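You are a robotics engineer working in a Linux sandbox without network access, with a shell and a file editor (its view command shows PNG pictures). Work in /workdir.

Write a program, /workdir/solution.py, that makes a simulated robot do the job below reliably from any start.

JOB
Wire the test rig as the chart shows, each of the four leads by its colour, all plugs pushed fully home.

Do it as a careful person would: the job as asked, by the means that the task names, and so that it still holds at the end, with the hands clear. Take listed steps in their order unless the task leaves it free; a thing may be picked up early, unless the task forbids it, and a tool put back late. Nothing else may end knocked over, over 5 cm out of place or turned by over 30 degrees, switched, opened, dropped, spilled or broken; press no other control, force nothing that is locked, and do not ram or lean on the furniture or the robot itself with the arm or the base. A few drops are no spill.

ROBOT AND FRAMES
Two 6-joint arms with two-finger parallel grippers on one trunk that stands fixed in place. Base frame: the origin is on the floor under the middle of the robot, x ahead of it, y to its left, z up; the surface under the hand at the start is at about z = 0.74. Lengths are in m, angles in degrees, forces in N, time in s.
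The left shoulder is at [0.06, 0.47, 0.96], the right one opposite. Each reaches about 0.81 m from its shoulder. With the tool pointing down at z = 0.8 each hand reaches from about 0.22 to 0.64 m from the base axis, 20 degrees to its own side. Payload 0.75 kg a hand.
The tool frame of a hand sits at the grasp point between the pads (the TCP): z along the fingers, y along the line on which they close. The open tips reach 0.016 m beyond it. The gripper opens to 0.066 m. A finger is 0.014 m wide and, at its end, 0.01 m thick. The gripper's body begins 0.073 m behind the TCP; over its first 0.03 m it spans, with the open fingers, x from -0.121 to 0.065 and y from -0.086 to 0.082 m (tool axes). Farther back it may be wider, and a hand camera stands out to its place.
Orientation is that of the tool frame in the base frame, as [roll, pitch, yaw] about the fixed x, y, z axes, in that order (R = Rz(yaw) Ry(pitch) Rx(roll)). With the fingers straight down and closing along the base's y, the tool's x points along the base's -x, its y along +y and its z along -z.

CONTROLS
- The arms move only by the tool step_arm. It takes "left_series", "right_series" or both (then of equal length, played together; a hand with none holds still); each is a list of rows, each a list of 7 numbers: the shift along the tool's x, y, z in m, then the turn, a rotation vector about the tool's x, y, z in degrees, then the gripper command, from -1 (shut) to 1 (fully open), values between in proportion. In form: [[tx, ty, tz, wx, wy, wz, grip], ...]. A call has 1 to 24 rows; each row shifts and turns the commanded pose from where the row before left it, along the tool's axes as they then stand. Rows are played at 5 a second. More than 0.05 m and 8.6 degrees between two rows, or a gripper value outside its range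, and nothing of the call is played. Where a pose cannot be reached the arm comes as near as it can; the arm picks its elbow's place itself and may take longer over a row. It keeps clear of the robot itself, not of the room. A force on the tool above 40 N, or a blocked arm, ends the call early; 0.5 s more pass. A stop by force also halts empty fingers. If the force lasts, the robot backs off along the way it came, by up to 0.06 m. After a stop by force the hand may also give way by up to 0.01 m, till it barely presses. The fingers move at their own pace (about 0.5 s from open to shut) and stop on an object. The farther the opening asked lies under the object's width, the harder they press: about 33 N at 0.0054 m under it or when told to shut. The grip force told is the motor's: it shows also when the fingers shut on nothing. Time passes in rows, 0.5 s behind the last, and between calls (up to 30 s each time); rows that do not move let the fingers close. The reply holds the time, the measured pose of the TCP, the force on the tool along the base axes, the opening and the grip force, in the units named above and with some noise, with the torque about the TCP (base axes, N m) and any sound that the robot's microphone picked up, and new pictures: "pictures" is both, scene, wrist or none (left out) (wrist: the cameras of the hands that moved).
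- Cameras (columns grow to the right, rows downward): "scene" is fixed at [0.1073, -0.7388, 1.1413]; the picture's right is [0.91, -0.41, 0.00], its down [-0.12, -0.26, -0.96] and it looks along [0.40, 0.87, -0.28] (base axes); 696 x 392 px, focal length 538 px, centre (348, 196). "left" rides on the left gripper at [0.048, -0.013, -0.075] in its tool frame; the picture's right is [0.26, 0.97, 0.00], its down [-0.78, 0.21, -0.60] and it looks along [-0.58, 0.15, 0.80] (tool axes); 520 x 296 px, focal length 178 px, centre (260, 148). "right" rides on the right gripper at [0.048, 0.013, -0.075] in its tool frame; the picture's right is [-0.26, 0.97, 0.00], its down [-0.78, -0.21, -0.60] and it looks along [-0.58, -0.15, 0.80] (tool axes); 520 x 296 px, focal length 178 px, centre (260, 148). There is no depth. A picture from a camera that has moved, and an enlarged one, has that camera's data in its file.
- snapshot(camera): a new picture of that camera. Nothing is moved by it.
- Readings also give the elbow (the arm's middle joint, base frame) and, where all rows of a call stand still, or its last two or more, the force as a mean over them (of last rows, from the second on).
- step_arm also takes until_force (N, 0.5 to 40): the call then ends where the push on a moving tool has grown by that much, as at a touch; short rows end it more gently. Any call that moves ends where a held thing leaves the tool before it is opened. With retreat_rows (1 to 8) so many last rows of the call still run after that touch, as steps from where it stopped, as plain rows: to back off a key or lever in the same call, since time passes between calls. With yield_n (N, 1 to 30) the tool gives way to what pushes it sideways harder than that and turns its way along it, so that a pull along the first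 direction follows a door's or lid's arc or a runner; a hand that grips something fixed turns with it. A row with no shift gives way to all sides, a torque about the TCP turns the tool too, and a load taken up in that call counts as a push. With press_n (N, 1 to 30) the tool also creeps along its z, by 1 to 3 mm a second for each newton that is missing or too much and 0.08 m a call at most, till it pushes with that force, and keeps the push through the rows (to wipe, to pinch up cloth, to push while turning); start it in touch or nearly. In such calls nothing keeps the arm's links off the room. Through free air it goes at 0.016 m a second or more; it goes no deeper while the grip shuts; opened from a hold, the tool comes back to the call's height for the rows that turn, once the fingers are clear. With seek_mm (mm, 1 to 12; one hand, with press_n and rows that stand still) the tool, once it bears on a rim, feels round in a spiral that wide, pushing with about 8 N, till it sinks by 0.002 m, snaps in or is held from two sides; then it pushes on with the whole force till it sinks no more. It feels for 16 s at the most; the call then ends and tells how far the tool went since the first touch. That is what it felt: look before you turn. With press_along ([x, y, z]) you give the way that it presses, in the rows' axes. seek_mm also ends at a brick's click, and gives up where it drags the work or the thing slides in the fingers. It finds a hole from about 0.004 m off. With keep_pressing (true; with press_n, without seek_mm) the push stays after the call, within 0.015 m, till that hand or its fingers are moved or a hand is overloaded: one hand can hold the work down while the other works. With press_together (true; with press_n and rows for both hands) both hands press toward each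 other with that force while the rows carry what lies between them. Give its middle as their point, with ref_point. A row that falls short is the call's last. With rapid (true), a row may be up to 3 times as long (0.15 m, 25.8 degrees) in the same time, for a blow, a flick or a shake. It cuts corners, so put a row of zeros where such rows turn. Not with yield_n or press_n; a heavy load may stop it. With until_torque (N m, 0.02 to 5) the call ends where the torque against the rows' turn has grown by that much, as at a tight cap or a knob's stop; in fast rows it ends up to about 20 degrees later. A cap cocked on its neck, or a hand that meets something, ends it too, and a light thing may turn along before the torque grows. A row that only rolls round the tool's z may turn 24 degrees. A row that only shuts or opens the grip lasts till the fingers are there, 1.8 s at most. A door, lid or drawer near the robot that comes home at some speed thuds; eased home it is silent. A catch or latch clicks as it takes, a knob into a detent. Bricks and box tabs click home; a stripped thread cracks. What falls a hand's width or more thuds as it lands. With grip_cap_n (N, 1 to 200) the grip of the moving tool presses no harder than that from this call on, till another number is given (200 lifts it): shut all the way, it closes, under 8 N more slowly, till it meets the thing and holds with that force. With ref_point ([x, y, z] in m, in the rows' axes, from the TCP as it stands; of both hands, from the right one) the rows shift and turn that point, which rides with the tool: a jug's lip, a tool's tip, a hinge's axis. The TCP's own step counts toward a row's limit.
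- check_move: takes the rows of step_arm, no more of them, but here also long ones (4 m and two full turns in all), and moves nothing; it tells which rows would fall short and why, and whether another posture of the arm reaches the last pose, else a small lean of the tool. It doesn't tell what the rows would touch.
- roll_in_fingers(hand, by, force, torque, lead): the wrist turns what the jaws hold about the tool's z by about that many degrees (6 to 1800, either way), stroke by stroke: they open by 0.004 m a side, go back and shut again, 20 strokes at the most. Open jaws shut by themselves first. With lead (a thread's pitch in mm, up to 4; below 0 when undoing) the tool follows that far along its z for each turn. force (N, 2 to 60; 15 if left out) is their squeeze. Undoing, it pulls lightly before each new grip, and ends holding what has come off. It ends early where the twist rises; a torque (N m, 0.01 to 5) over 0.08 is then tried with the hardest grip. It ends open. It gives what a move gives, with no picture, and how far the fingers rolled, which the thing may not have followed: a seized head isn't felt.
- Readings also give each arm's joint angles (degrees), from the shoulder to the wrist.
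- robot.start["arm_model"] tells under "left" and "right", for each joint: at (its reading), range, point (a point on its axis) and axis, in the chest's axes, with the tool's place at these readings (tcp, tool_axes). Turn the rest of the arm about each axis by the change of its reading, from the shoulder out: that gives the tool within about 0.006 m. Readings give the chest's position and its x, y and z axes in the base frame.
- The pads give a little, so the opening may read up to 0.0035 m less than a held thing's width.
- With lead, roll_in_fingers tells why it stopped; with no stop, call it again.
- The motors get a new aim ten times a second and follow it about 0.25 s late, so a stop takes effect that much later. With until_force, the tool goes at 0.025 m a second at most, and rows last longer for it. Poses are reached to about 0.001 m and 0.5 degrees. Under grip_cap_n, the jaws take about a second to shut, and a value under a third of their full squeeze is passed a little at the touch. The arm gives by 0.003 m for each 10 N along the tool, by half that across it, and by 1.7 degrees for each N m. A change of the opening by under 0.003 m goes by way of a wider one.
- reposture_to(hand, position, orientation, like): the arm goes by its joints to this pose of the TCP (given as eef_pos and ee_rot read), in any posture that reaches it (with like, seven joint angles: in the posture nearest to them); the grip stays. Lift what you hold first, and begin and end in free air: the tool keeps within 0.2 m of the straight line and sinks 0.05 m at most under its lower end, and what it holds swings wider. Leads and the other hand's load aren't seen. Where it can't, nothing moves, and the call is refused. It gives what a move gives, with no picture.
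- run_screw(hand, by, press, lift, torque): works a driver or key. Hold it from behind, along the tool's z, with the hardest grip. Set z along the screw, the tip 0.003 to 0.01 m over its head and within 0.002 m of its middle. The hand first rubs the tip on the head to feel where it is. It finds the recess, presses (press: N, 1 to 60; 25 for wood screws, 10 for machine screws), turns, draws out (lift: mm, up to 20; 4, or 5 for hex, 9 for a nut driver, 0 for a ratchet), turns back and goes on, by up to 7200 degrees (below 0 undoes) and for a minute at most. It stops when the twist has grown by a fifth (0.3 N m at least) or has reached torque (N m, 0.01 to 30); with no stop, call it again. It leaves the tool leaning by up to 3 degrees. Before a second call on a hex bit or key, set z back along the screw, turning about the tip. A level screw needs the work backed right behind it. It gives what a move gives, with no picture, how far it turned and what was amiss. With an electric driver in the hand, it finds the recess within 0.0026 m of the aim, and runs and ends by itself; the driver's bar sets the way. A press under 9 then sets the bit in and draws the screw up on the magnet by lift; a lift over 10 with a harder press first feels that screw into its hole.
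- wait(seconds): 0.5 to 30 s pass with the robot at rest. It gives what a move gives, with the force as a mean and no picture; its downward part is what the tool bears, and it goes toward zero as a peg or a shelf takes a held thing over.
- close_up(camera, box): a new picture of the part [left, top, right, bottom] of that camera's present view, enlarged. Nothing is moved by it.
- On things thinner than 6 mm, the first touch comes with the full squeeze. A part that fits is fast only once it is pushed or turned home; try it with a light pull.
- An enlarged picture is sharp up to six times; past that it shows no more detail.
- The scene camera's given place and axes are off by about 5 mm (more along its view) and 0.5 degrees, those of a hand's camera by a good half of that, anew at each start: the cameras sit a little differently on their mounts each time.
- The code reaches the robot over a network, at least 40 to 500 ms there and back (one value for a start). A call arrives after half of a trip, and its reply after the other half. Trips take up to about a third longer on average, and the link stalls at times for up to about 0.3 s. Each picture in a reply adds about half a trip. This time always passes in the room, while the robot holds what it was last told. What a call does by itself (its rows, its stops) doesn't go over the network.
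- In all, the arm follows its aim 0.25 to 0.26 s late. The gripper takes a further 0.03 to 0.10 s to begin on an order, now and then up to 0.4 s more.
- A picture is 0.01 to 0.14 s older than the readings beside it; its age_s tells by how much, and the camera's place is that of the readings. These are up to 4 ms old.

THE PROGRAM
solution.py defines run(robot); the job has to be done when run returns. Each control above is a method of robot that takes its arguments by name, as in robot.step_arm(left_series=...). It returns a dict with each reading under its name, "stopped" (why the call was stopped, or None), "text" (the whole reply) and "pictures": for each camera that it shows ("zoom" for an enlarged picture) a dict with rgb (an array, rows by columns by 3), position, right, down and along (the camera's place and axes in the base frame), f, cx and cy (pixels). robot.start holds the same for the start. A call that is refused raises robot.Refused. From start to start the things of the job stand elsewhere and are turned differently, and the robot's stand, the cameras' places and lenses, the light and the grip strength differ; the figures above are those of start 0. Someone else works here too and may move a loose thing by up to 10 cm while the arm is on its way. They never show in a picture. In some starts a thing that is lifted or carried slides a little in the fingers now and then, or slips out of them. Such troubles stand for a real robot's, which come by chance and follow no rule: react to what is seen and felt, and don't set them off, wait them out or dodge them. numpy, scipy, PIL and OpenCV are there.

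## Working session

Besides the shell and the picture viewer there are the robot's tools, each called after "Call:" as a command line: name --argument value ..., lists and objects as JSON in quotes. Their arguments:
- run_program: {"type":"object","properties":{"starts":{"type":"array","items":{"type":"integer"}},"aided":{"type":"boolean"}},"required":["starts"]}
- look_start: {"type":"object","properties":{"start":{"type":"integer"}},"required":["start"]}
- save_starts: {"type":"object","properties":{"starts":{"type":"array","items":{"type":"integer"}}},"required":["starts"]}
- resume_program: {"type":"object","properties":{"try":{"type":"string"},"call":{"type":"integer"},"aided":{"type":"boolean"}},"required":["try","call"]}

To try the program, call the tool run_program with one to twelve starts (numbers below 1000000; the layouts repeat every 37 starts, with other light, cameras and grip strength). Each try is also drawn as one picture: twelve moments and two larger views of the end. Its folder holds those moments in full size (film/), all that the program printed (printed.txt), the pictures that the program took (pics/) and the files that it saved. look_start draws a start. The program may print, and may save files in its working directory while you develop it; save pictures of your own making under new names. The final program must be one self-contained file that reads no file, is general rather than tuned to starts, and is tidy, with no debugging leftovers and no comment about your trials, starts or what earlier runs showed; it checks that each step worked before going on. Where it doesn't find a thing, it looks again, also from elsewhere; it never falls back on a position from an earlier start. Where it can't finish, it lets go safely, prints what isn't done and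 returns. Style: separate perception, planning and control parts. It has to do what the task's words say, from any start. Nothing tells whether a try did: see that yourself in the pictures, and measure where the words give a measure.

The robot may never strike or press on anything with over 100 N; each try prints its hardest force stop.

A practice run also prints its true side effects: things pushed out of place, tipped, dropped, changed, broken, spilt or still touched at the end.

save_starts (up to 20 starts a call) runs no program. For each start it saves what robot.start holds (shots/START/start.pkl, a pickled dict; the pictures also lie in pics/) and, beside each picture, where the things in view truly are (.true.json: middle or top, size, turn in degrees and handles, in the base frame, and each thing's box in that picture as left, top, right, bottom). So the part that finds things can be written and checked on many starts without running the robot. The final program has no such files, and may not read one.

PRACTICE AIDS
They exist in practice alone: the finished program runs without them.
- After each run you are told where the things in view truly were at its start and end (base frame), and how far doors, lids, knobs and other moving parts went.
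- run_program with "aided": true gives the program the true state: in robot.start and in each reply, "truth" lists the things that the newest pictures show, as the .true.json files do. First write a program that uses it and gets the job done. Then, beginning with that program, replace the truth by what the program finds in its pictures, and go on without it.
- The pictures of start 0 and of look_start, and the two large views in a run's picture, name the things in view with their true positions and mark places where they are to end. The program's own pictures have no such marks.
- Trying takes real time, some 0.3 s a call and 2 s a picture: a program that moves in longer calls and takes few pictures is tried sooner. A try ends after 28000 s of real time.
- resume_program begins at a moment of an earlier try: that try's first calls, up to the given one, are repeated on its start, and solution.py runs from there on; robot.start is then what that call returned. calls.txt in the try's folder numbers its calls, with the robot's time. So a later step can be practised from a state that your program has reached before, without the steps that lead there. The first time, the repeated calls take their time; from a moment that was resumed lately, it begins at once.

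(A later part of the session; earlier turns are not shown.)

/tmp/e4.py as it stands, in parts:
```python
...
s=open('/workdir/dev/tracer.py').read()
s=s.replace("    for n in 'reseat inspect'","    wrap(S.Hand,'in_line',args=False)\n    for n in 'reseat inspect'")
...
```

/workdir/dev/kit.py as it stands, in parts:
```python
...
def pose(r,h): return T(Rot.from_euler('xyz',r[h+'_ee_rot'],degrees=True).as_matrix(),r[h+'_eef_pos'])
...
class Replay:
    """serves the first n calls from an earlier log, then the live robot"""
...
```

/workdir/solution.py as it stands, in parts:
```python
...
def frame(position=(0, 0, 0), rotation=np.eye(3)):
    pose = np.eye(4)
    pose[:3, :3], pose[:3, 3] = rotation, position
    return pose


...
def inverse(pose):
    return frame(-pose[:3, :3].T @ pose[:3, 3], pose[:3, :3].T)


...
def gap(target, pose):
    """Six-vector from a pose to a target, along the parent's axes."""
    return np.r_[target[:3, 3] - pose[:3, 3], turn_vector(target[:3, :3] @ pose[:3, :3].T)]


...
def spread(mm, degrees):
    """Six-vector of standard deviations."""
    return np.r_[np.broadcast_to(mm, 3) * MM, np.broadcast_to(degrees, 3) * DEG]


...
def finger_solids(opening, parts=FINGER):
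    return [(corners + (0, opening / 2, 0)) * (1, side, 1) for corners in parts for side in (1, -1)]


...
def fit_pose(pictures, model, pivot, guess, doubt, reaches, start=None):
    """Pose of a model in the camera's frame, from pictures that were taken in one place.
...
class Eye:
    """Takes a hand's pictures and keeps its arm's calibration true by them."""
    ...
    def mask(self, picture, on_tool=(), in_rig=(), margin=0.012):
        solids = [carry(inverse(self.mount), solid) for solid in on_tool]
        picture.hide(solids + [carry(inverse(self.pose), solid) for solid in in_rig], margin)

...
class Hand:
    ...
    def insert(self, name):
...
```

View /tmp/a.png

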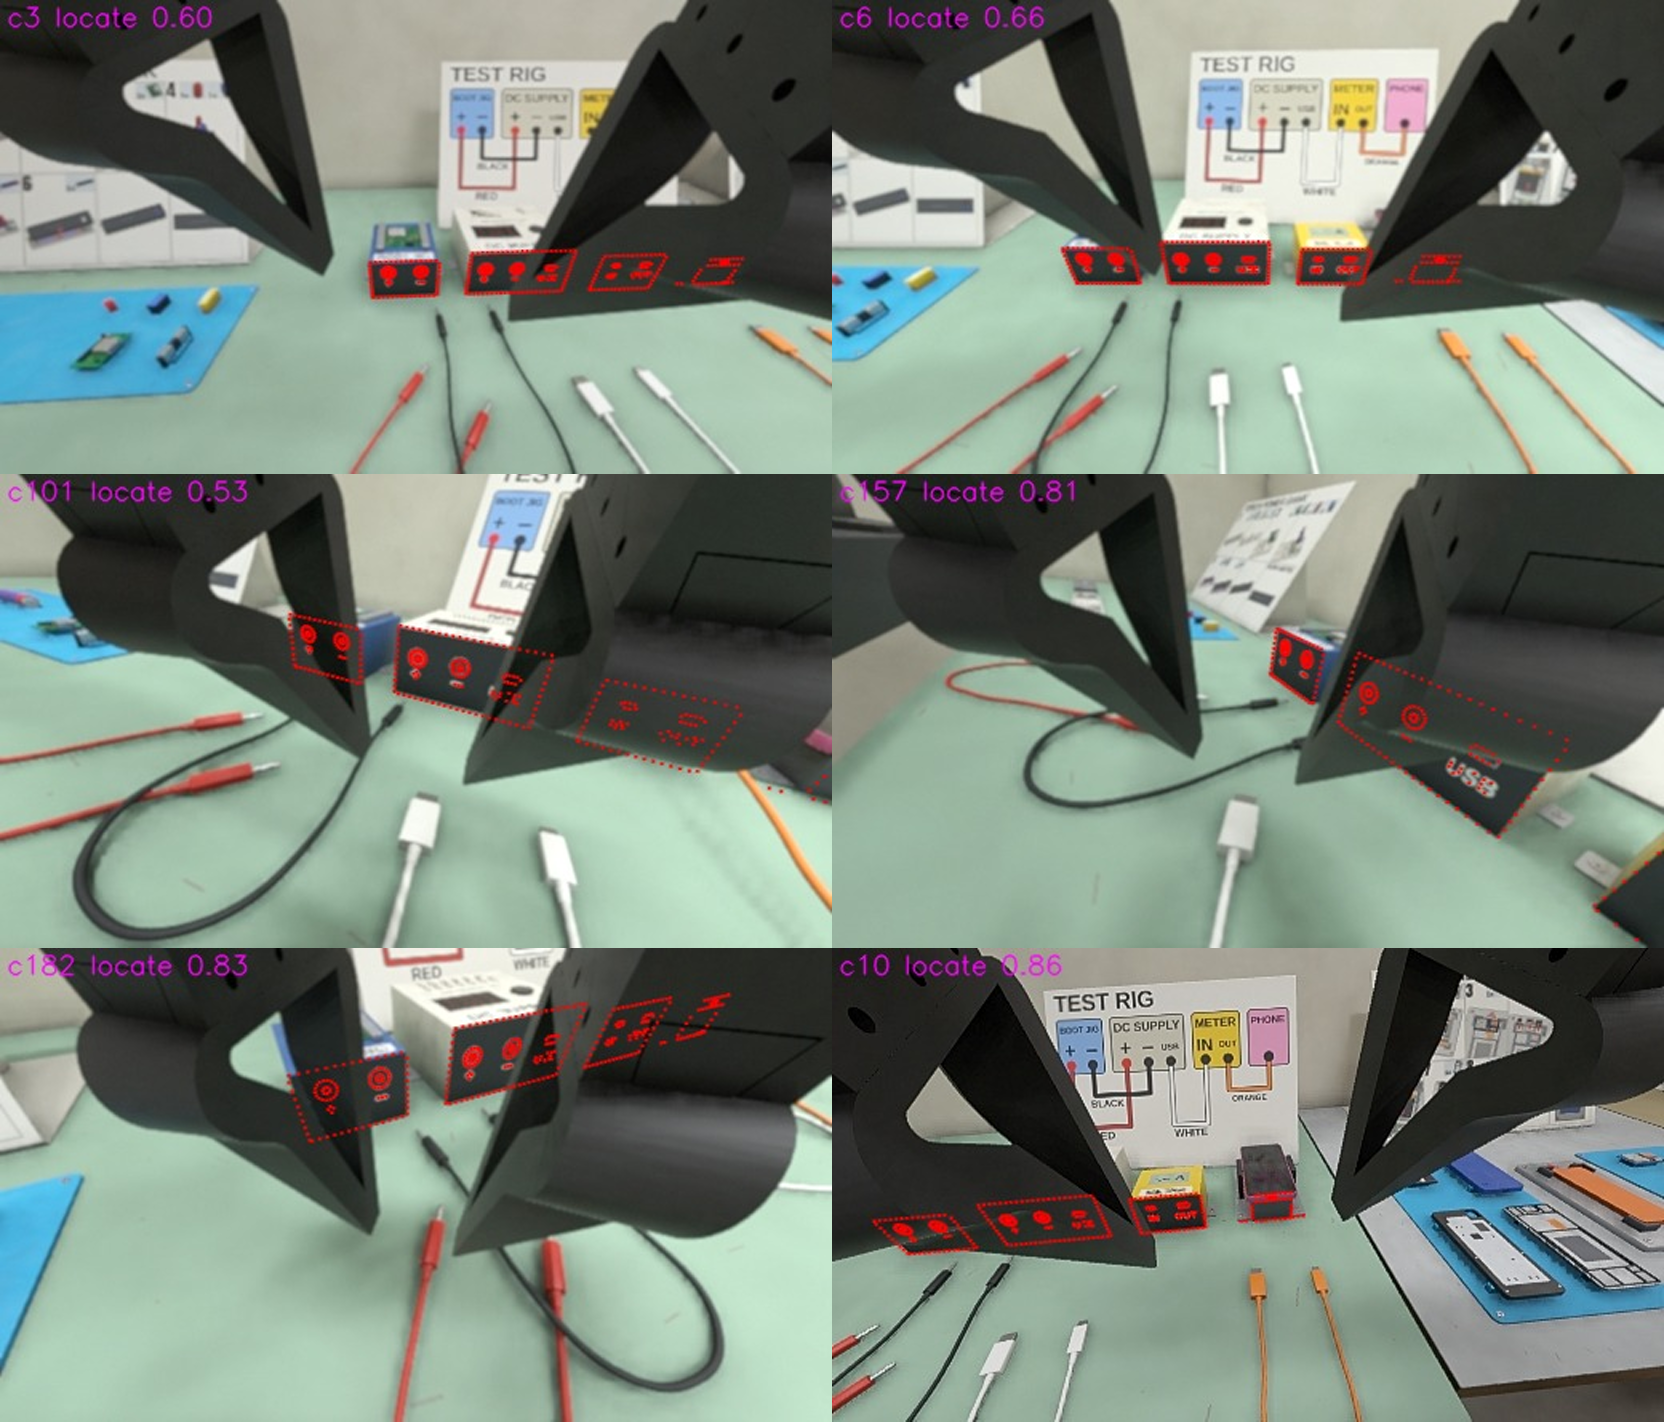

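```bash
cd /workdir/dev; cat kit.py | head -60; cat dump.py; cat mk.py; cat src/b_models.py | sed -n 1,160p
```

```text
import numpy as np, pickle, os, time, cv2
from scipy.spatial.transform import Rotation as Rot
np.set_printoptions(precision=4,suppress=True,linewidth=170)
def rv(v): return Rot.from_rotvec(v).as_matrix()
def logR(R): return Rot.from_matrix(R).as_rotvec()
def T(R,p):
    M=np.eye(4); M[:3,:3]=R; M[:3,3]=p; return M
def inv(M): return T(M[:3,:3].T,-M[:3,:3].T@M[:3,3])
def pose(r,h): return T(Rot.from_euler('xyz',r[h+'_ee_rot'],degrees=True).as_matrix(),r[h+'_eef_pos'])
DOWN=np.diag([-1.,1,-1])
def ori(yaw,pitch,roll=0):
    return Rot.from_euler('z',yaw,degrees=True).as_matrix()@Rot.from_euler('x',roll,degrees=True).as_matrix()@Rot.from_euler('y',-pitch,degrees=True).as_matrix()@DOWN
def campose(p): return T(np.array([p['right'],p['down'],p['along']]).T,p['position'])
class Log:
    def __init__(s,robot):
        s.r=robot; s.start=robot.start; s.Refused=robot.Refused; s.f=open('log.pkl','wb'); s.n=0
        s._w('start',{},robot.start)
    def _w(s,n,k,r):
        r=dict(r); r['pictures']={c:{**p,'rgb':None,'png':cv2.imencode('.png',np.ascontiguousarray(p['rgb']))[1].tobytes()} for c,p in (r.get('pictures') or {}).items()}
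        pickle.dump((n,k,r),s.f); s.f.flush()
    def __getattr__(s,n):
        def f(**k):
            r=getattr(s.r,n)(**k); s.n+=1; s._w(n,k,r); return r
        return f
def readlog(d):
    out=[]
    with open(d+'/log.pkl','rb') as f:
        while True:
            try: n,k,r=pickle.load(f)
            except EOFError: break
            for p in r['pictures'].values(): p['rgb']=cv2.imdecode(np.frombuffer(p.pop('png'),np.uint8),1)
            out.append((n,k,r))
    return out
class Kin:
    def __init__(s,start,h):
        m=start['arm_model'][h]; i=[0,1,3,4,5,6]
        s.at=np.radians(np.array(m['at'])[i]); s.rng=np.radians(np.array(m['range'])[i])
        s.pt=np.array(m['point'])[i]+[0,0,0.96]; s.ax=np.array(m['axis'])[i]; s.ax/=np.linalg.norm(s.ax,axis=1)[:,None]
        s.T0=T(Rot.from_matrix(np.array(m['tool_axes']).T).as_matrix(),np.array(m['tcp'])+[0,0,0.96])
    def fk(s,q):
        M=np.eye(4); ax=[];pt=[]
        for j in range(6):
            ax.append(M[:3,:3]@s.ax[j]); pt.append(M[:3,:3]@s.pt[j]+M[:3,3])
            R=rv(s.ax[j]*(q[j]-s.at[j])); M=M@T(R,s.pt[j]-R@s.pt[j])
        M=M@s.T0; ax=np.array(ax); pt=np.array(pt)
        return M,np.vstack([np.cross(ax,M[:3,3]-pt).T,ax.T])
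    def ik(s,M,q):
        q=np.array(q,float)
        for _ in range(40):
            F,J=s.fk(q); e=np.r_[M[:3,3]-F[:3,3],logR(M[:3,:3]@F[:3,:3].T)]
            if np.abs(e).max()<1e-6: break
            d=np.linalg.solve(J.T@J+1e-5*np.eye(6),J.T@e); q+=d/max(1,np.abs(d).max()/0.3)
        return q,np.abs(e).max()
def joints(r,h): return np.radians(np.array(r[h+'_joint angles'])[[0,1,3,4,5,6]])
class Bot:
    def __init__(s,robot):
        s.r=Log(robot); s.last=robot.start; s.cmd={h:pose(robot.start,h) for h in('left','right')}; s.g={'left':1,'right':1}
    def rows(s,h,M,step=0.025,ang=6,g=None):
        M0=s.cmd[h]; g=s.g[h] if g is None else g
        w=logR(M0[:3,:3].T@M[:3,:3]); d=M[:3,3]-M0[:3,3]
"""dump.py RUN : replay a run with its own solution and keep what the detectors were given"""
import sys,pickle,types,glob; sys.path.insert(0,'/workdir/dev')
import kit, numpy as np, cv2
run=sys.argv[1]; src=open(glob.glob(f'/workdir/runs/{run}')[0]+'/solution.py').read().split('import sys as _sys')[0]
S=types.ModuleType('S'); exec(src,S.__dict__)
R=kit.Replay(None,run,10**6); R.N=min(len(R.log)-1,int(sys.argv[2]) if len(sys.argv)>2 else 10**6); out=[]
def pack(p): return dict(rgb=p.rgb.astype(np.float16),hidden=p.hidden.astype(np.uint8),focal=p.focal,centre=p.centre,size=p.size)
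def hook(n):
    f=getattr(S,n)
    def g(p,*a):
        r=f(p,*a); args=[tuple(x)[:5] if isinstance(x,tuple) else x for x in a if not isinstance(x,dict)]
        out.append((n,R.i,pack(p),args,[tuple(q)[:5] for q in r] if n=='find_plugs' else tuple(r) if n=='fit_held' else r)); return r
    setattr(S,n,g)
hook("find_plugs")
try: S.run(R)
except SystemExit: pass
pickle.dump(out,open(f'/workdir/dev/sets/{run}.pkl','wb')); print(len(out))
"""build solution.py: the program itself, plus (unless 'final') a tracing wrapper"""
import sys; sys.path.insert(0,'/workdir/dev'); import build; build.build()
s=open('/workdir/dev/sol.py').read()
if 'final' not in sys.argv:
    s+='''

import sys as _sys; _sys.path.insert(0,'/workdir/dev')
import tracer as _t
class _S:
    def __getattr__(s,n): return _G[n] if n in _G else object.__getattribute__(s,n)
    def __setattr__(s,n,v): _G[n]=v
_G=run.__globals__; _run=run
def run(robot):
    robot=_t.kit.Log(robot); _t.install(_S(),robot); _run(robot)
'''
open('/workdir/solution.py','w').write(s)
# ======================================================================================
# Models of the things (sizes in mm)
# ======================================================================================

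# The rig's frame lies on the bench under the middle of the supply's front: x into the
# devices, y to the left, z up. A plug's frame lies in its shoulder, x along its nose.
BENCH_Z = 0.74
SOCKET_Z = 40
Device = namedtuple("Device", "y width height depth")
DEVICES = {"jig": Device(145, 84, 56, 99), "supply": Device(0, 130, 66, 127),
           "meter": Device(-146, 84, 56, 65), "phone": Device(-275, 64, 45, 139)}
Socket = namedtuple("Socket", "device y kind")
SOCKETS = {"BOOT JIG +": Socket("jig", 20, "banana"), "BOOT JIG -": Socket("jig", -20, "banana"),
           "DC SUPPLY +": Socket("supply", 44, "banana"), "DC SUPPLY -": Socket("supply", 4, "banana"),
           "DC SUPPLY USB": Socket("supply", -40, "wide"), "METER IN": Socket("meter", 20, "narrow"),
           "METER OUT": Socket("meter", -20, "wide"), "PHONE PORT": Socket("phone", 0, "narrow")}
CHART = {"red": ("BOOT JIG +", "DC SUPPLY +"), "black": ("BOOT JIG -", "DC SUPPLY -"),
         "white": ("DC SUPPLY USB", "METER IN"), "orange": ("METER OUT", "PHONE PORT")}
COLOUR_OF = {name: colour for colour, names in CHART.items() for name in names}

DEVICE_SOLIDS = [grid([0, depth], [y - width / 2, y + width / 2], [0, height]) * MM
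                 for y, width, height, depth in DEVICES.values()]

# Printed strokes under a socket, by the last word of its name: y0, z0, y1, z1.
STROKES = {
    "+": [(0, 20.5, 0, 23), (0, 26, 0, 28.5), (1.5, 24.5, 4, 24.5), (-1.5, 24.5, -4, 24.5)],
    "-": [(-4.8, 23.8, 4.8, 23.8)],
    "USB": [(12.2, 22, 12.2, 28), (6.2, 22, 6.2, 28), (-6, 20, -6, 28), (10.3, 20.1, 8.1, 20.1),
            (1.5, 27.7, -1.5, 27.7), (1.5, 20.2, -1.5, 20.2), (-7.5, 27.7, -10, 27.7), (-7.5, 20.2, -10, 20.2)],
    "IN": [(5.1, 19.5, 5.1, 28), (1.4, 19.5, 1.4, 24), (-5, 23.5, -5, 28), (0.2, 27, -3.8, 20.5)],
    "OUT": [(12.4, 22, 12.4, 25.5), (5.4, 22, 5.4, 25.5), (2.2, 22, 2.2, 28), (-3.8, 22, -3.8, 26),
            (-9.5, 19.5, -9.5, 26), (10, 27.6, 8, 27.6), (10, 19.8, 8, 19.8), (0.3, 19.8, -1.9, 19.8),
            (-6.5, 27.4, -8, 27.4), (-11, 27.4, -13, 27.4)],
    "PORT": []}
OUTLINES = {"wide": (14.0, 6.35), "narrow": (10.2, 4.35)}
RING_RADII = (7.7, 2.8)

Shape = namedtuple("Shape", "length width height corner nose nose_width nose_height")
SHAPES = {"wide": Shape(26.1, 16.1, 8.05, 2.4, 9, 12, 4.5), "narrow": Shape(24.3, 12.25, 6.65, 2.4, 6.5, 8.2, 2.6),
          "banana": Shape(28, 9.3, 9.3, 2.7, 15, 3.7, 3.7), "cable": Shape(30, 4.6, 4.4, 2.2, 2, 4, 4)}
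SLEEVE = 8

# Marks are points on edges and printed lines. Across an edge the colour, weighted by
# `tint`, rises toward `side`; a line of the given `width` stands out by that colour.
# With the tint ANY every change of colour counts.
Marks = namedtuple("Marks", "point along side tint width")
BRIGHT, METAL, ANY = (0.3, 0.35, 0.35), (0, -0.5, -0.5), (0, 0, 0)


def pick(marks, chosen):
    return Marks(*(column[chosen] for column in marks))


def joined(parts):
    return Marks(*(np.concatenate(column) for column in zip(*parts)))


def edge(start, end, side, tint=BRIGHT, width=0.0, pitch=3.0):
    start, end = np.array(start, float), np.array(end, float)
    count = max(2, int(np.linalg.norm(end - start) / pitch))
    share = (np.arange(count)[:, None] + 0.5) / count
    return Marks((start + share * (end - start)) * MM,
                 *(np.tile(np.array(v, float), (count, 1)) for v in (unit(end - start), side, tint)),
                 np.full(count, width * MM))


def stroke(y0, z0, y1, z1, width):
    return edge((0, y0, z0), (0, y1, z1), unit(np.array([0, z0 - z1, y1 - y0], float)), width=width, pitch=1.5)


def socket_pose(name):
    socket = SOCKETS[name]
    return frame(np.array([0, DEVICES[socket.device].y + socket.y, SOCKET_Z]) * MM)


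def socket_marks(name):
    y, kind = socket_pose(name)[1, 3] / MM, SOCKETS[name].kind
    parts = [stroke(y + y0, z0, y + y1, z1, 2.1) for y0, z0, y1, z1 in STROKES[name.split()[-1]]]
    if kind == "banana":
        for radius in RING_RADII:
            ends = np.linspace(0, 2 * np.pi, int(3 + 2 * radius))
            ys, zs = y + 1.01 * radius * np.cos(ends), SOCKET_Z + 1.01 * radius * np.sin(ends)
            parts += [stroke(ys[i], zs[i], ys[i + 1], zs[i + 1], 0.8) for i in range(len(ends) - 1)]
    else:
        w, h = np.array(OUTLINES[kind]) / 2
        for sign in (-1, 1):
            parts.append(stroke(y - w + 1, SOCKET_Z + sign * h, y + w - 1, SOCKET_Z + sign * h, 0.8))
            parts.append(stroke(y + sign * w, SOCKET_Z - h + 1, y + sign * w, SOCKET_Z + h - 1, 0.8))
    return parts


def device_marks(name):
    y, width, height, _ = DEVICES[name]
    if name == "phone":
        pink = (-0.8, 0.8, 0)
        parts = [edge((1.5, y - 25, 44.8), (1.5, y + 25, 44.8), (0, 0, 1), pink),
                 edge((0.6, y - 25, 35.6), (0.6, y + 25, 35.6), (0, 0, -1), pink),
                 edge((0.7, y - 25, 3.2), (0.7, y + 25, 3.2), (0, 0, -1))]
        for sign in (-1, 1):
            parts += [edge((1, y + sign * 25.5, 4), (1, y + sign * 25.5, 30), (0, sign, 0)),
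                      edge((6, y + sign * 28, 0), (6, y + sign * 45, 0), (0, 0, -1), (-0.5, 1, 0))]
        return parts
    tint = {"jig": (0, 0.3, 0.7), "supply": BRIGHT, "meter": (0.4, 0.6, 0)}[name]
    left, right = y + width / 2, y - width / 2
    return [edge((0, left, height), (0, right, height), (0, 0, 1), tint),
            edge((0, left, 0), (0, right, 0), (0, 0, -1)),
            edge((0, left, 0), (0, left, height), (0, 1, 0), tint),
            edge((0, right, 0), (0, right, height), (0, -1, 0), tint)]


def rig_marks(devices=tuple(DEVICES)):
    return joined([part for name in devices for part in device_marks(name)]
                  + [part for name, socket in SOCKETS.items() if socket.device in devices
                     for part in socket_marks(name)])


RIG_MARKS = rig_marks()

# Colour weights that rise from a lead's colour to the mat, its shadows and the dark panels.
TINTS = {"red": (-0.8, 0.8, 0), "orange": (-0.6, 0.1, 0.6), "white": (-1, 1.2, -0.6), "black": (0.1, 0.6, 0.1)}
MAT = np.array([160.0, 195.0, 168.0])


def section(x, width, height, corner, facets=1):
    """Corners of a cross-section: a rectangle whose corners are cut in so many facets."""
    angles = np.linspace(0, np.pi / 2, facets + 1)
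    quarter = np.array([width, height]) / 2 + corner * (np.c_[np.cos(angles), np.sin(angles)] - 1)
    return np.array([(x, sy * y, sz * z) for sy in (-1, 1) for sz in (-1, 1) for y, z in quarter]) * MM


def plug_solids(kind):
    """Corners of a plug's body, nose and cable sleeve."""
    length, width, height, corner, nose, nose_width, nose_height = SHAPES[kind]
    facets, nose_corner = (1, 1.1) if kind == "banana" else (2, 0.1)
    return (np.r_[section(-length + 0.15, width, height, corner, facets), section(-0.15, width, height, corner, facets)],
            np.r_[section(0, nose_width, nose_height, nose_corner), section(nose - 1.4, nose_width, nose_height, nose_corner),
                  section(nose, nose_width - 1.3, nose_height - 1.3, 0.6 * nose_corner)],
            np.r_[section(-length, 5.6, 5.6, 2.8, 2), section(-length - SLEEVE, 4.6, 4.6, 2.3, 2)])


PLUG_SOLIDS = {kind: plug_solids(kind) for kind in SHAPES}


def obstacles(plugged):
    """The devices, and the plugs that sit in these sockets."""
    return DEVICE_SOLIDS + [carry(socket_pose(name), np.concatenate(PLUG_SOLIDS[SOCKETS[name].kind]))
                            for name in plugged]


# A finger as convex solids in the tool's frame, y counted outward from its gripping edge.
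FINGER = [np.array(corners) * MM for corners in (
    [(-1.6, 0, 15.3), (8.9, 0, 15.3), (-30.6, 8.3, -60), (-30.6, 25, -60), (15.6, 4.4, -25), (15.6, 21.7, -25)],
    [(x, y, z) for y in (7, 27.5)
     for x, z in ((22, -58), (27, -52), (27, -46), (22, -40), (17, -39), (-7, -35), (-7, -65))],
    [(x, y, z) for x, z, outer in ((25, -70, 23.5), (17, -49, 27.5), (-17, -70, 23.5)) for y in (8, outer)])]
FINGERTIP = grid([-7, 7], [0, 10], [-10, 16]) * MM


def finger_solids(opening, parts=FINGER):
    return [(corners + (0, opening / 2, 0)) * (1, side, 1) for corners in parts for side in (1, -1)]
```

```bash
cd /workdir/dev; cat src/a_geometry.py src/d_silhouette.py
```

```text
"""Wire the test rig: pick up each plug, steer it to its socket by sight and push it home.

Parts: geometry, models of the things, perception, planning, control, and the job itself.
Lengths are in metres and angles in radians unless a name or comment says otherwise.
"""
from collections import Counter, namedtuple
from itertools import product

import cv2
import numpy as np
from scipy.spatial.transform import Rotation

MM = 1e-3
DEG = np.pi / 180
HANDS = ("left", "right")


# ======================================================================================
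# Geometry
# ======================================================================================

def turn(vector):
    """Rotation matrix of a rotation vector."""
    return cv2.Rodrigues(np.array(vector, float))[0]


def turn_vector(matrix):
    return Rotation.from_matrix(matrix[:3, :3]).as_rotvec()


def frame(position=(0, 0, 0), rotation=np.eye(3)):
    pose = np.eye(4)
    pose[:3, :3], pose[:3, 3] = rotation, position
    return pose


def square_frame(position, rotation):
    """A frame whose axes are put exactly at right angles."""
    return frame(position, Rotation.from_matrix(rotation).as_matrix())


def inverse(pose):
    return frame(-pose[:3, :3].T @ pose[:3, 3], pose[:3, :3].T)


def carry(pose, points):
    """Points given in a frame, expressed in that frame's parent."""
    return np.asarray(points) @ pose[:3, :3].T + pose[:3, 3]


def nudge(step):
    """Frame of a six-vector: shift, then rotation vector."""
    return frame(step[:3], turn(step[3:]))


def gap(target, pose):
    """Six-vector from a pose to a target, along the parent's axes."""
    return np.r_[target[:3, 3] - pose[:3, 3], turn_vector(target[:3, :3] @ pose[:3, :3].T)]


def moved(pose, step):
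    """A pose shifted and turned about its own origin, along the parent's axes."""
    step = np.r_[step, 0, 0, 0]
    return frame(pose[:3, 3] + step[:3], turn(step[3:6]) @ pose[:3, :3])


def flat(x, y, z, yaw):
    return frame((x, y, z), turn((0, 0, yaw)))


def heading(pose):
    return np.arctan2(pose[1, 0], pose[0, 0])


def wrap(angle):
    return (angle + np.pi) % (2 * np.pi) - np.pi


def unit(vectors):
    return vectors / (np.linalg.norm(vectors, axis=-1, keepdims=True) + 1e-12)


def spread(mm, degrees):
    """Six-vector of standard deviations."""
    return np.r_[np.broadcast_to(mm, 3) * MM, np.broadcast_to(degrees, 3) * DEG]


def grid(*axes):
    return np.stack(np.meshgrid(*axes, indexing="ij"), -1).reshape(-1, len(axes))
def silhouette_marks(picture, pose, corners, tint, covers=(), pitch=0.7):
    """Marks along the outline of a convex solid, where none of the solids in `covers` lies."""
    def hull(solid):
        pixels = picture.project(carry(pose, solid)).astype(np.float32)
        order = cv2.convexHull(pixels, returnPoints=False)[:, 0]
        return solid[order], pixels[order]

    eye, ring, sides = inverse(pose)[:3, 3], hull(corners)[0], []
    for start, end in zip(ring, np.roll(ring, -1, 0)):
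        side = unit(np.cross(unit(end - start), start - eye))
        side *= np.sign(side @ (start - corners.mean(0)))
        if np.linalg.norm(end - start) > MM:
            sides.append(edge(start / MM, end / MM, side, tint, pitch=pitch))
    marks = joined(sides)
    for solid in covers:
        marks = pick(marks, ~inside(hull(solid)[1], picture.project(carry(pose, marks.point + 0.3 * MM * marks.side))))
    return marks


def inside(polygon, points):
    """Which points lie in a convex polygon."""
    sides, offsets = np.roll(polygon, -1, 0) - polygon, points[:, None] - polygon
    cross = sides[:, 0] * offsets[..., 1] - sides[:, 1] * offsets[..., 0]
    return (cross >= 0).all(1) | (cross <= 0).all(1)


def fit_mount(picture, mount, opening):
    """The camera's place on the gripper, from the outline of the fingertips."""
    solids = finger_solids(opening)

    def model(picture, pose):
        marks = joined([silhouette_marks(picture, pose, solid, BRIGHT, pitch=1.0) for solid in solids[:2]])
        return pick(marks, marks.point[:, 2] > -15 * MM)

    guess = inverse(mount)
    poses = np.array([guess @ frame(shift) for shift in grid(*[np.arange(-9, 9.1, 1.5) * MM] * 3)])
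    start = poses[edge_scores(picture, poses, model(picture, guess), 0.008 * picture.focal).argmax()]
    return fit_pose([picture], model, guess, guess, spread(5, 0.2), (0.025, 0.015, 0.008, 0.004), start)


def plug_model(kind, tint, with_pin=False):
    """The outline of a plug's body and sleeve, and of a banana plug's pin if that is asked for."""
    body, nose, sleeve = PLUG_SOLIDS[kind]

    def model(picture, pose):
        tail = silhouette_marks(picture, pose, sleeve, tint, [body])
        covers = [sleeve, nose] if tint == TINTS["white"] and not with_pin else [sleeve]
        parts = [silhouette_marks(picture, pose, body, tint, covers), pick(tail, np.abs(tail.along[:, 0]) > 0.9)]
        if with_pin and kind == "banana":
            parts.append(silhouette_marks(picture, pose, nose, METAL, [body], pitch=0.4))
        return joined(parts)

    return model


def middle_of(kind):
    return frame((-SHAPES[kind].length / 2 * MM, 0, 0))


def fit_held(picture, guess, kind, colour, search):
    """A plug between the fingers, near the pose `guess` in the camera's frame; it may have slid far if `search`."""
    middle, start = middle_of(kind), None
    if search:
        steps = grid(np.arange(-10, 10.1, 1) * MM, [0], np.arange(-5, 5.1, 0.5) * MM, [0], np.arange(-30, 31, 3) * DEG, [0])
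        poses = np.array([guess @ middle @ nudge(step) @ inverse(middle) for step in steps])
        start = poses[edge_scores(picture, poses, plug_model(kind, TINTS[colour], True)(picture, guess), 2.0).argmax()]
    model = plug_model(kind, ANY if colour == "black" else TINTS[colour], True)
    return fit_pose([picture], model, guess @ middle, guess, spread((4, 0.5, 2.5), (1, 8, 1)),
                    (0.025, 0.015, 0.01, 0.005), start)


def fit_seated(picture, camera, name):
    """How far the plug in a socket stands out from home; None if the socket holds no plug of its lead."""
    kind, home = SOCKETS[name].kind, inverse(camera) @ socket_pose(name)
    outline = plug_model(kind, TINTS[COLOUR_OF[name]])

    def against_mat(picture, pose):
        marks = outline(picture, pose)
        rays = carry(camera @ pose, marks.point) - camera[:3, 3]
        return pick(marks, camera[0, 3] - rays[:, 0] / rays[:, 2] * camera[2, 3] < -1.5 * MM)

    model = against_mat if COLOUR_OF[name] == "black" else outline
    if len(model(picture, home).point) < 10:
        return None
    poses = np.array([home @ flat(-out * MM, 0, 0, yaw * DEG)
                      for out, yaw in grid(np.arange(0, SHAPES[kind].nose, 0.5), np.arange(-8, 9, 2))])
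    guess = poses[edge_scores(picture, poses, model(picture, home), 1.5).argmax()]
    fit = fit_pose([picture], model, guess, guess, spread((3, 0.7, 0.3), (1, 1, 2)), (0.012, 0.008, 0.004))
    return -(camera @ fit.pose)[0, 3] if fit.share > 0.6 else None
```

```bash
cd /workdir/dev; cat > t20.py <<'E'
import sys,pickle,types,glob; sys.path.insert(0,'/workdir/dev')
import kit, numpy as np, cv2, copy
np.set_printoptions(precision=1,suppress=True,linewidth=200)
U=np.r_[[1e3]*3,[57.3]*3]
run=sys.argv[1]; src=open(f'/workdir/runs/{run}/solution.py').read().split('import sys as _sys')[0]
S=types.ModuleType('S'); exec(src,S.__dict__)
R=kit.Replay(None,run,10**6); R.N=min(len(R.log)-1,int(sys.argv[2]))
print({k:(v['f'],v['cx'],v['cy'],[x for x in v if x not in 'rgb f cx cy position right down along'.split()]) for k,v in R.log[0][2]['pictures'].items()})
last={}
lo=S.Eye.locate
def locate(s,p,search):
    last[s.arm.side]=(R.i,p,s.pose.copy(),s.arm.pose.copy(),s.mount.copy()); r=lo(s,p,search); last[s.arm.side]=(R.i,p,s.pose.copy(),s.arm.pose.copy(),s.mount.copy()); return r
S.Eye.locate=locate
cl=S.Eye.close
def close(s,pt,z):
    q=cl(s,pt,z); i,p,cam,tool,mount=last[s.arm.side]
    if i==R.i-1:
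        q2=copy.deepcopy(q); s.mask(q2,S.finger_solids(s.arm.opening))
        g=S.inverse(cam); pivot=g@S.frame(tool[:3,3]); out=f'c{i} {s.arm.side[0]} z{tool[2,3]*1e3:.0f}'
        def fit(ps): return S.fit_pose(ps,lambda *_:S.RIG_MARKS,pivot,g,S.spread(10,3),(0.02,0.012,0.007,0.004,0.004))
        def d(f): return S.gap(S.inverse(f.pose)@S.inverse(mount),tool)*U
        f=fit([p]); out+=f' wide {f.share:.2f} {f.count} {d(f)}'
        try:
            f=fit([q2]); out+=f' zoom {f.share:.2f} {f.count} {d(f)}'
        except Exception as e: pass
        sc=[]
        for k in (0.96,0.98,1,1.02,1.04):
            p2=copy.copy(p); p2.focal=p.focal*k
            f=S.fit_pose([p2],lambda *_:S.RIG_MARKS,pivot,g,S.spread(10,3),(0.04,0.03,0.02,0.012,0.007,0.004)); sc.append(f.count)
        print(out,sc)
    return q
S.Eye.close=close
try: S.run(R)
except SystemExit: pass
E
python t20.py 029_start72 300
```

```text
{'scene': (478.4, 348.0, 196.0, ['age_s']), 'right': (178.4, 260.0, 148.0, ['age_s']), 'left': (178.4, 260.0, 148.0, ['age_s'])}
c3 l z209 wide 0.63 203 [ 4.7  1.5  3.5 -0.   1.2 -0.4] zoom 0.97 332 [ 1.2 -3.8  0.6  0.8  0.2  0.1] [np.int64(200), np.int64(203), np.int64(203), np.int64(204), np.int64(204)]
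c6 l z203 wide 0.66 323 [ 2.4 -2.1  1.2  0.3  0.5  0.2] zoom 0.98 519 [ 1.4 -2.5 -0.8  0.3  0.1  0.2] [np.int64(308), np.int64(321), np.int64(322), np.int64(323), np.int64(317)]
c10 r z202 wide 0.86 201 [ 2.6 -5.2  1.3  0.8  0.6  0.8] zoom 0.94 210 [ 4.  -3.3  1.9  0.5  0.8  0.6] [np.int64(200), np.int64(202), np.int64(201), np.int64(201), np.int64(203)]
c13 r z87 wide 0.88 175 [ 0.8 -0.3  0.8  0.1  0.5  0.1] zoom 0.00 0 [ 0. -0.  0. -0. -0.  0.] [np.int64(174), np.int64(175), np.int64(175), np.int64(176), np.int64(177)]
c29 r z64 wide 0.92 218 [ 0.2 -0.1  0.1  0.   0.2  0. ] zoom 0.59 60 [ 0.5 -0.4 -0.1  0.2  0.2  0.3] [np.int64(220), np.int64(219), np.int64(218), np.int64(216), np.int64(216)]
c36 r z56 wide 0.93 209 [ 0.1 -0.   0.   0.   0.1 -0. ] zoom 0.79 74 [ 0.  -0.3 -0.   0.1 -0.1  0.1] [np.int64(203), np.int64(206), np.int64(209), np.int64(208), np.int64(206)]
c53 r z202 wide 0.87 77 [ 2.   1.3 -6.7  0.  -0.8 -0.1] zoom 0.88 77 [ 3.7  1.5 -1.  -0.1  0.3 -0.2] [np.int64(75), np.int64(76), np.int64(77), np.int64(76), np.int64(85)]
c56 r z89 wide 0.86 69 [-0.3 -0.7 -0.1  0.1 -0.1  0.2] zoom 0.90 9 [ 1.   0.   1.2 -0.1 -0.3  0. ] [np.int64(32), np.int64(67), np.int64(69), np.int64(69), np.int64(66)]
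c73 r z67 wide 0.91 159 [-0.   0.   0.3 -0.1  0.1 -0. ] zoom 0.55 30 [ 2.8 -0.2 -0.1  0.2  1.   0.2] [np.int64(157), np.int64(158), np.int64(159), np.int64(161), np.int64(162)]
c80 r z56 wide 0.86 144 [-0.1  0.   0.1 -0.   0.1 -0. ] zoom 0.57 32 [ 2.6 -0.3 -0.5  0.3  1.   0.4] [np.int64(142), np.int64(142), np.int64(144), np.int64(146), np.int64(144)]
c97 r z202 wide 0.92 81 [ 1.2  0.7 -1.5  0.  -0.1 -0.2] zoom 0.86 76 [ 4.   0.7  0.1 -0.   0.6 -0.1] [np.int64(82), np.int64(82), np.int64(82), np.int64(81), np.int64(78)]
c101 l z81 wide 0.27 59 [-2.2 -1.7  0.   0.4 -0.4 -0.5] zoom 0.00 0 [ 0.  0. -0. -0. -0.  0.] [np.int64(156), np.int64(156), np.int64(157), np.int64(159), np.int64(163)]
DC SUPPLY USB: the fingers came down on something
c111 l z204 wide 0.73 259 [ 5.   0.7  7.8  0.   1.8 -0.3] zoom 0.98 306 [ 1.4 -2.6 -0.   0.4  0.2  0.1] [np.int64(255), np.int64(254), np.int64(265), np.int64(257), np.int64(259)]
c115 r z81 wide 1.00 128 [ 1.  -0.5  3.1  0.   1.2  0.2] zoom 0.00 0 [-0. -0.  0. -0. -0.  0.] [np.int64(128), np.int64(128), np.int64(128), np.int64(127), np.int64(126)]
c132 r z64 wide 0.90 273 [ 0.1 -0.   0.1  0.   0.2 -0. ] zoom 0.79 70 [ 0.2  0.3  0.2 -0.1 -0.1 -0.2] [np.int64(265), np.int64(269), np.int64(273), np.int64(272), np.int64(272)]
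c138 r z57 wide 0.85 259 [ 0.  -0.1  0.1  0.   0.1  0. ] zoom 0.70 71 [-0.2  0.3  0.  -0.2 -0.2 -0.3] [np.int64(260), np.int64(260), np.int64(259), np.int64(260), np.int64(260)]
c154 l z203 wide 0.63 237 [ 4.6  0.7  6.  -0.   1.5 -0.2] zoom 0.92 295 [-0.9 -2.2 -2.3  0.3 -0.4  0.1] [np.int64(223), np.int64(222), np.int64(220), np.int64(229), np.int64(230)]
c157 l z80 wide 0.82 208 [-0.4 -1.1 -2.1  0.3 -0.6  0.3] zoom 0.00 0 [ 0. -0.  0.  0.  0.  0.] [np.int64(171), np.int64(205), np.int64(208), np.int64(202), np.int64(193)]
DC SUPPLY USB: the fingers came down on something
c167 l z201 wide 0.65 250 [-0.   4.   4.9 -0.5  0.8 -0.7] zoom 0.95 325 [-0.3 -0.  -2.9  0.  -0.5 -0.1] [np.int64(244), np.int64(246), np.int64(248), np.int64(258), np.int64(256)]
DC SUPPLY USB: the fingers came down on something
c179 l z201 wide 0.63 236 [ 0.1  2.7  5.1 -0.3  0.8 -0.5] zoom 0.93 291 [ 0.5 -0.3 -1.6  0.  -0.2 -0. ] [np.int64(231), np.int64(233), np.int64(234), np.int64(245), np.int64(242)]
c182 l z82 wide 0.84 206 [ 0.3  1.3 -0.1 -0.1  0.3 -0.4] zoom 0.00 0 [-0. -0. -0.  0.  0. -0.] [np.int64(206), np.int64(204), np.int64(205), np.int64(206), np.int64(205)]
BOOT JIG +: the fingers came down on something
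c193 l z202 wide 0.62 192 [ 3.8  0.7  2.9 -0.1  1.  -0.1] zoom 0.97 307 [ 1.7 -0.8 -1.4  0.2 -0.  -0. ] [np.int64(184), np.int64(196), np.int64(192), np.int64(195), np.int64(194)]
c196 l z80 wide 0.89 228 [-0.5 -0.3 -0.3  0.   0.   0. ] zoom 1.00 24 [-0.1 -0.4 -0.2 -0.   0.  -0.1] [np.int64(227), np.int64(227), np.int64(228), np.int64(229), np.int64(231)]
c208 l z67 wide 0.87 318 [-0.4 -0.1 -0.6 -0.  -0.1 -0.1] zoom 0.78 85 [-1.3 -0.  -1.7 -0.1 -1.4 -0.2] [np.int64(307), np.int64(313), np.int64(318), np.int64(316), np.int64(317)]
c213 l z62 wide 0.88 318 [-0.3 -0.2 -0.4 -0.  -0.  -0. ] zoom 0.82 93 [-1.  -0.1 -1.3 -0.  -1.3 -0.1] [np.int64(305), np.int64(313), np.int64(318), np.int64(320), np.int64(321)]
c229 l z207 wide 0.69 264 [ 2.3  1.8  2.  -0.2  0.7 -0.3] zoom 0.94 359 [ 2.1  0.2 -1.3  0.2  0.1 -0.2] [np.int64(257), np.int64(259), np.int64(265), np.int64(266), np.int64(258)]
c232 l z87 wide 0.74 193 [-4.7  1.4  0.8  0.1 -0.3  0.2] zoom 0.00 0 [ 0. -0.  0.  0.  0. -0.] [np.int64(191), np.int64(190), np.int64(193), np.int64(195), np.int64(197)]
DC SUPPLY +: the fingers came down on something
c243 l z200 wide 0.66 298 [ 3.4  4.6  5.7 -0.5  1.3 -0.7] zoom 0.93 353 [ 2.8 -1.1 -0.4  0.2  0.2 -0. ] [np.int64(302), np.int64(300), np.int64(296), np.int64(295), np.int64(289)]
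c246 l z89 wide 0.78 216 [-2.8  1.   0.8  0.1 -0.   0.1] zoom 0.00 0 [ 0.  0. -0. -0.  0. -0.] [np.int64(214), np.int64(214), np.int64(213), np.int64(217), np.int64(216)]
DC SUPPLY +: the fingers came down on something
c257 l z202 wide 0.62 278 [ 3.2  4.4  4.4 -0.5  1.1 -0.7] zoom 0.93 353 [ 3.1 -1.6 -0.5  0.3  0.2  0.1] [np.int64(277), np.int64(275), np.int64(279), np.int64(279), np.int64(279)]
c260 l z85 wide 0.80 174 [ 1.9  1.7  0.5 -0.3  0.7 -0.6] zoom 0.00 0 [ 0.  0. -0. -0. -0. -0.] [np.int64(173), np.int64(174), np.int64(174), np.int64(175), np.int64(175)]
c275 l z73 wide 0.85 162 [ 0.8  0.8 -1.3 -0.3 -0.2 -0.4] zoom 0.72 31 [ 0.8  0.2 -1.8 -0.3 -0.5 -0.1] [np.int64(151), np.int64(156), np.int64(161), np.int64(158), np.int64(156)]
c283 l z57 wide 0.93 133 [ 0.2  0.2 -0.7 -0.  -0.2 -0.2] zoom 0.72 39 [ 0.8  0.3 -1.8 -0.6 -0.4 -0.4] [np.int64(121), np.int64(124), np.int64(133), np.int64(133), np.int64(137)]
c299 l z203 wide 0.63 269 [ 4.8  2.   6.  -0.3  1.5 -0.3] zoom 0.85 322 [ 3.1  0.1  0.1 -0.   0.4 -0.1] [np.int64(266), np.int64(271), np.int64(269), np.int64(267), np.int64(267)]
```

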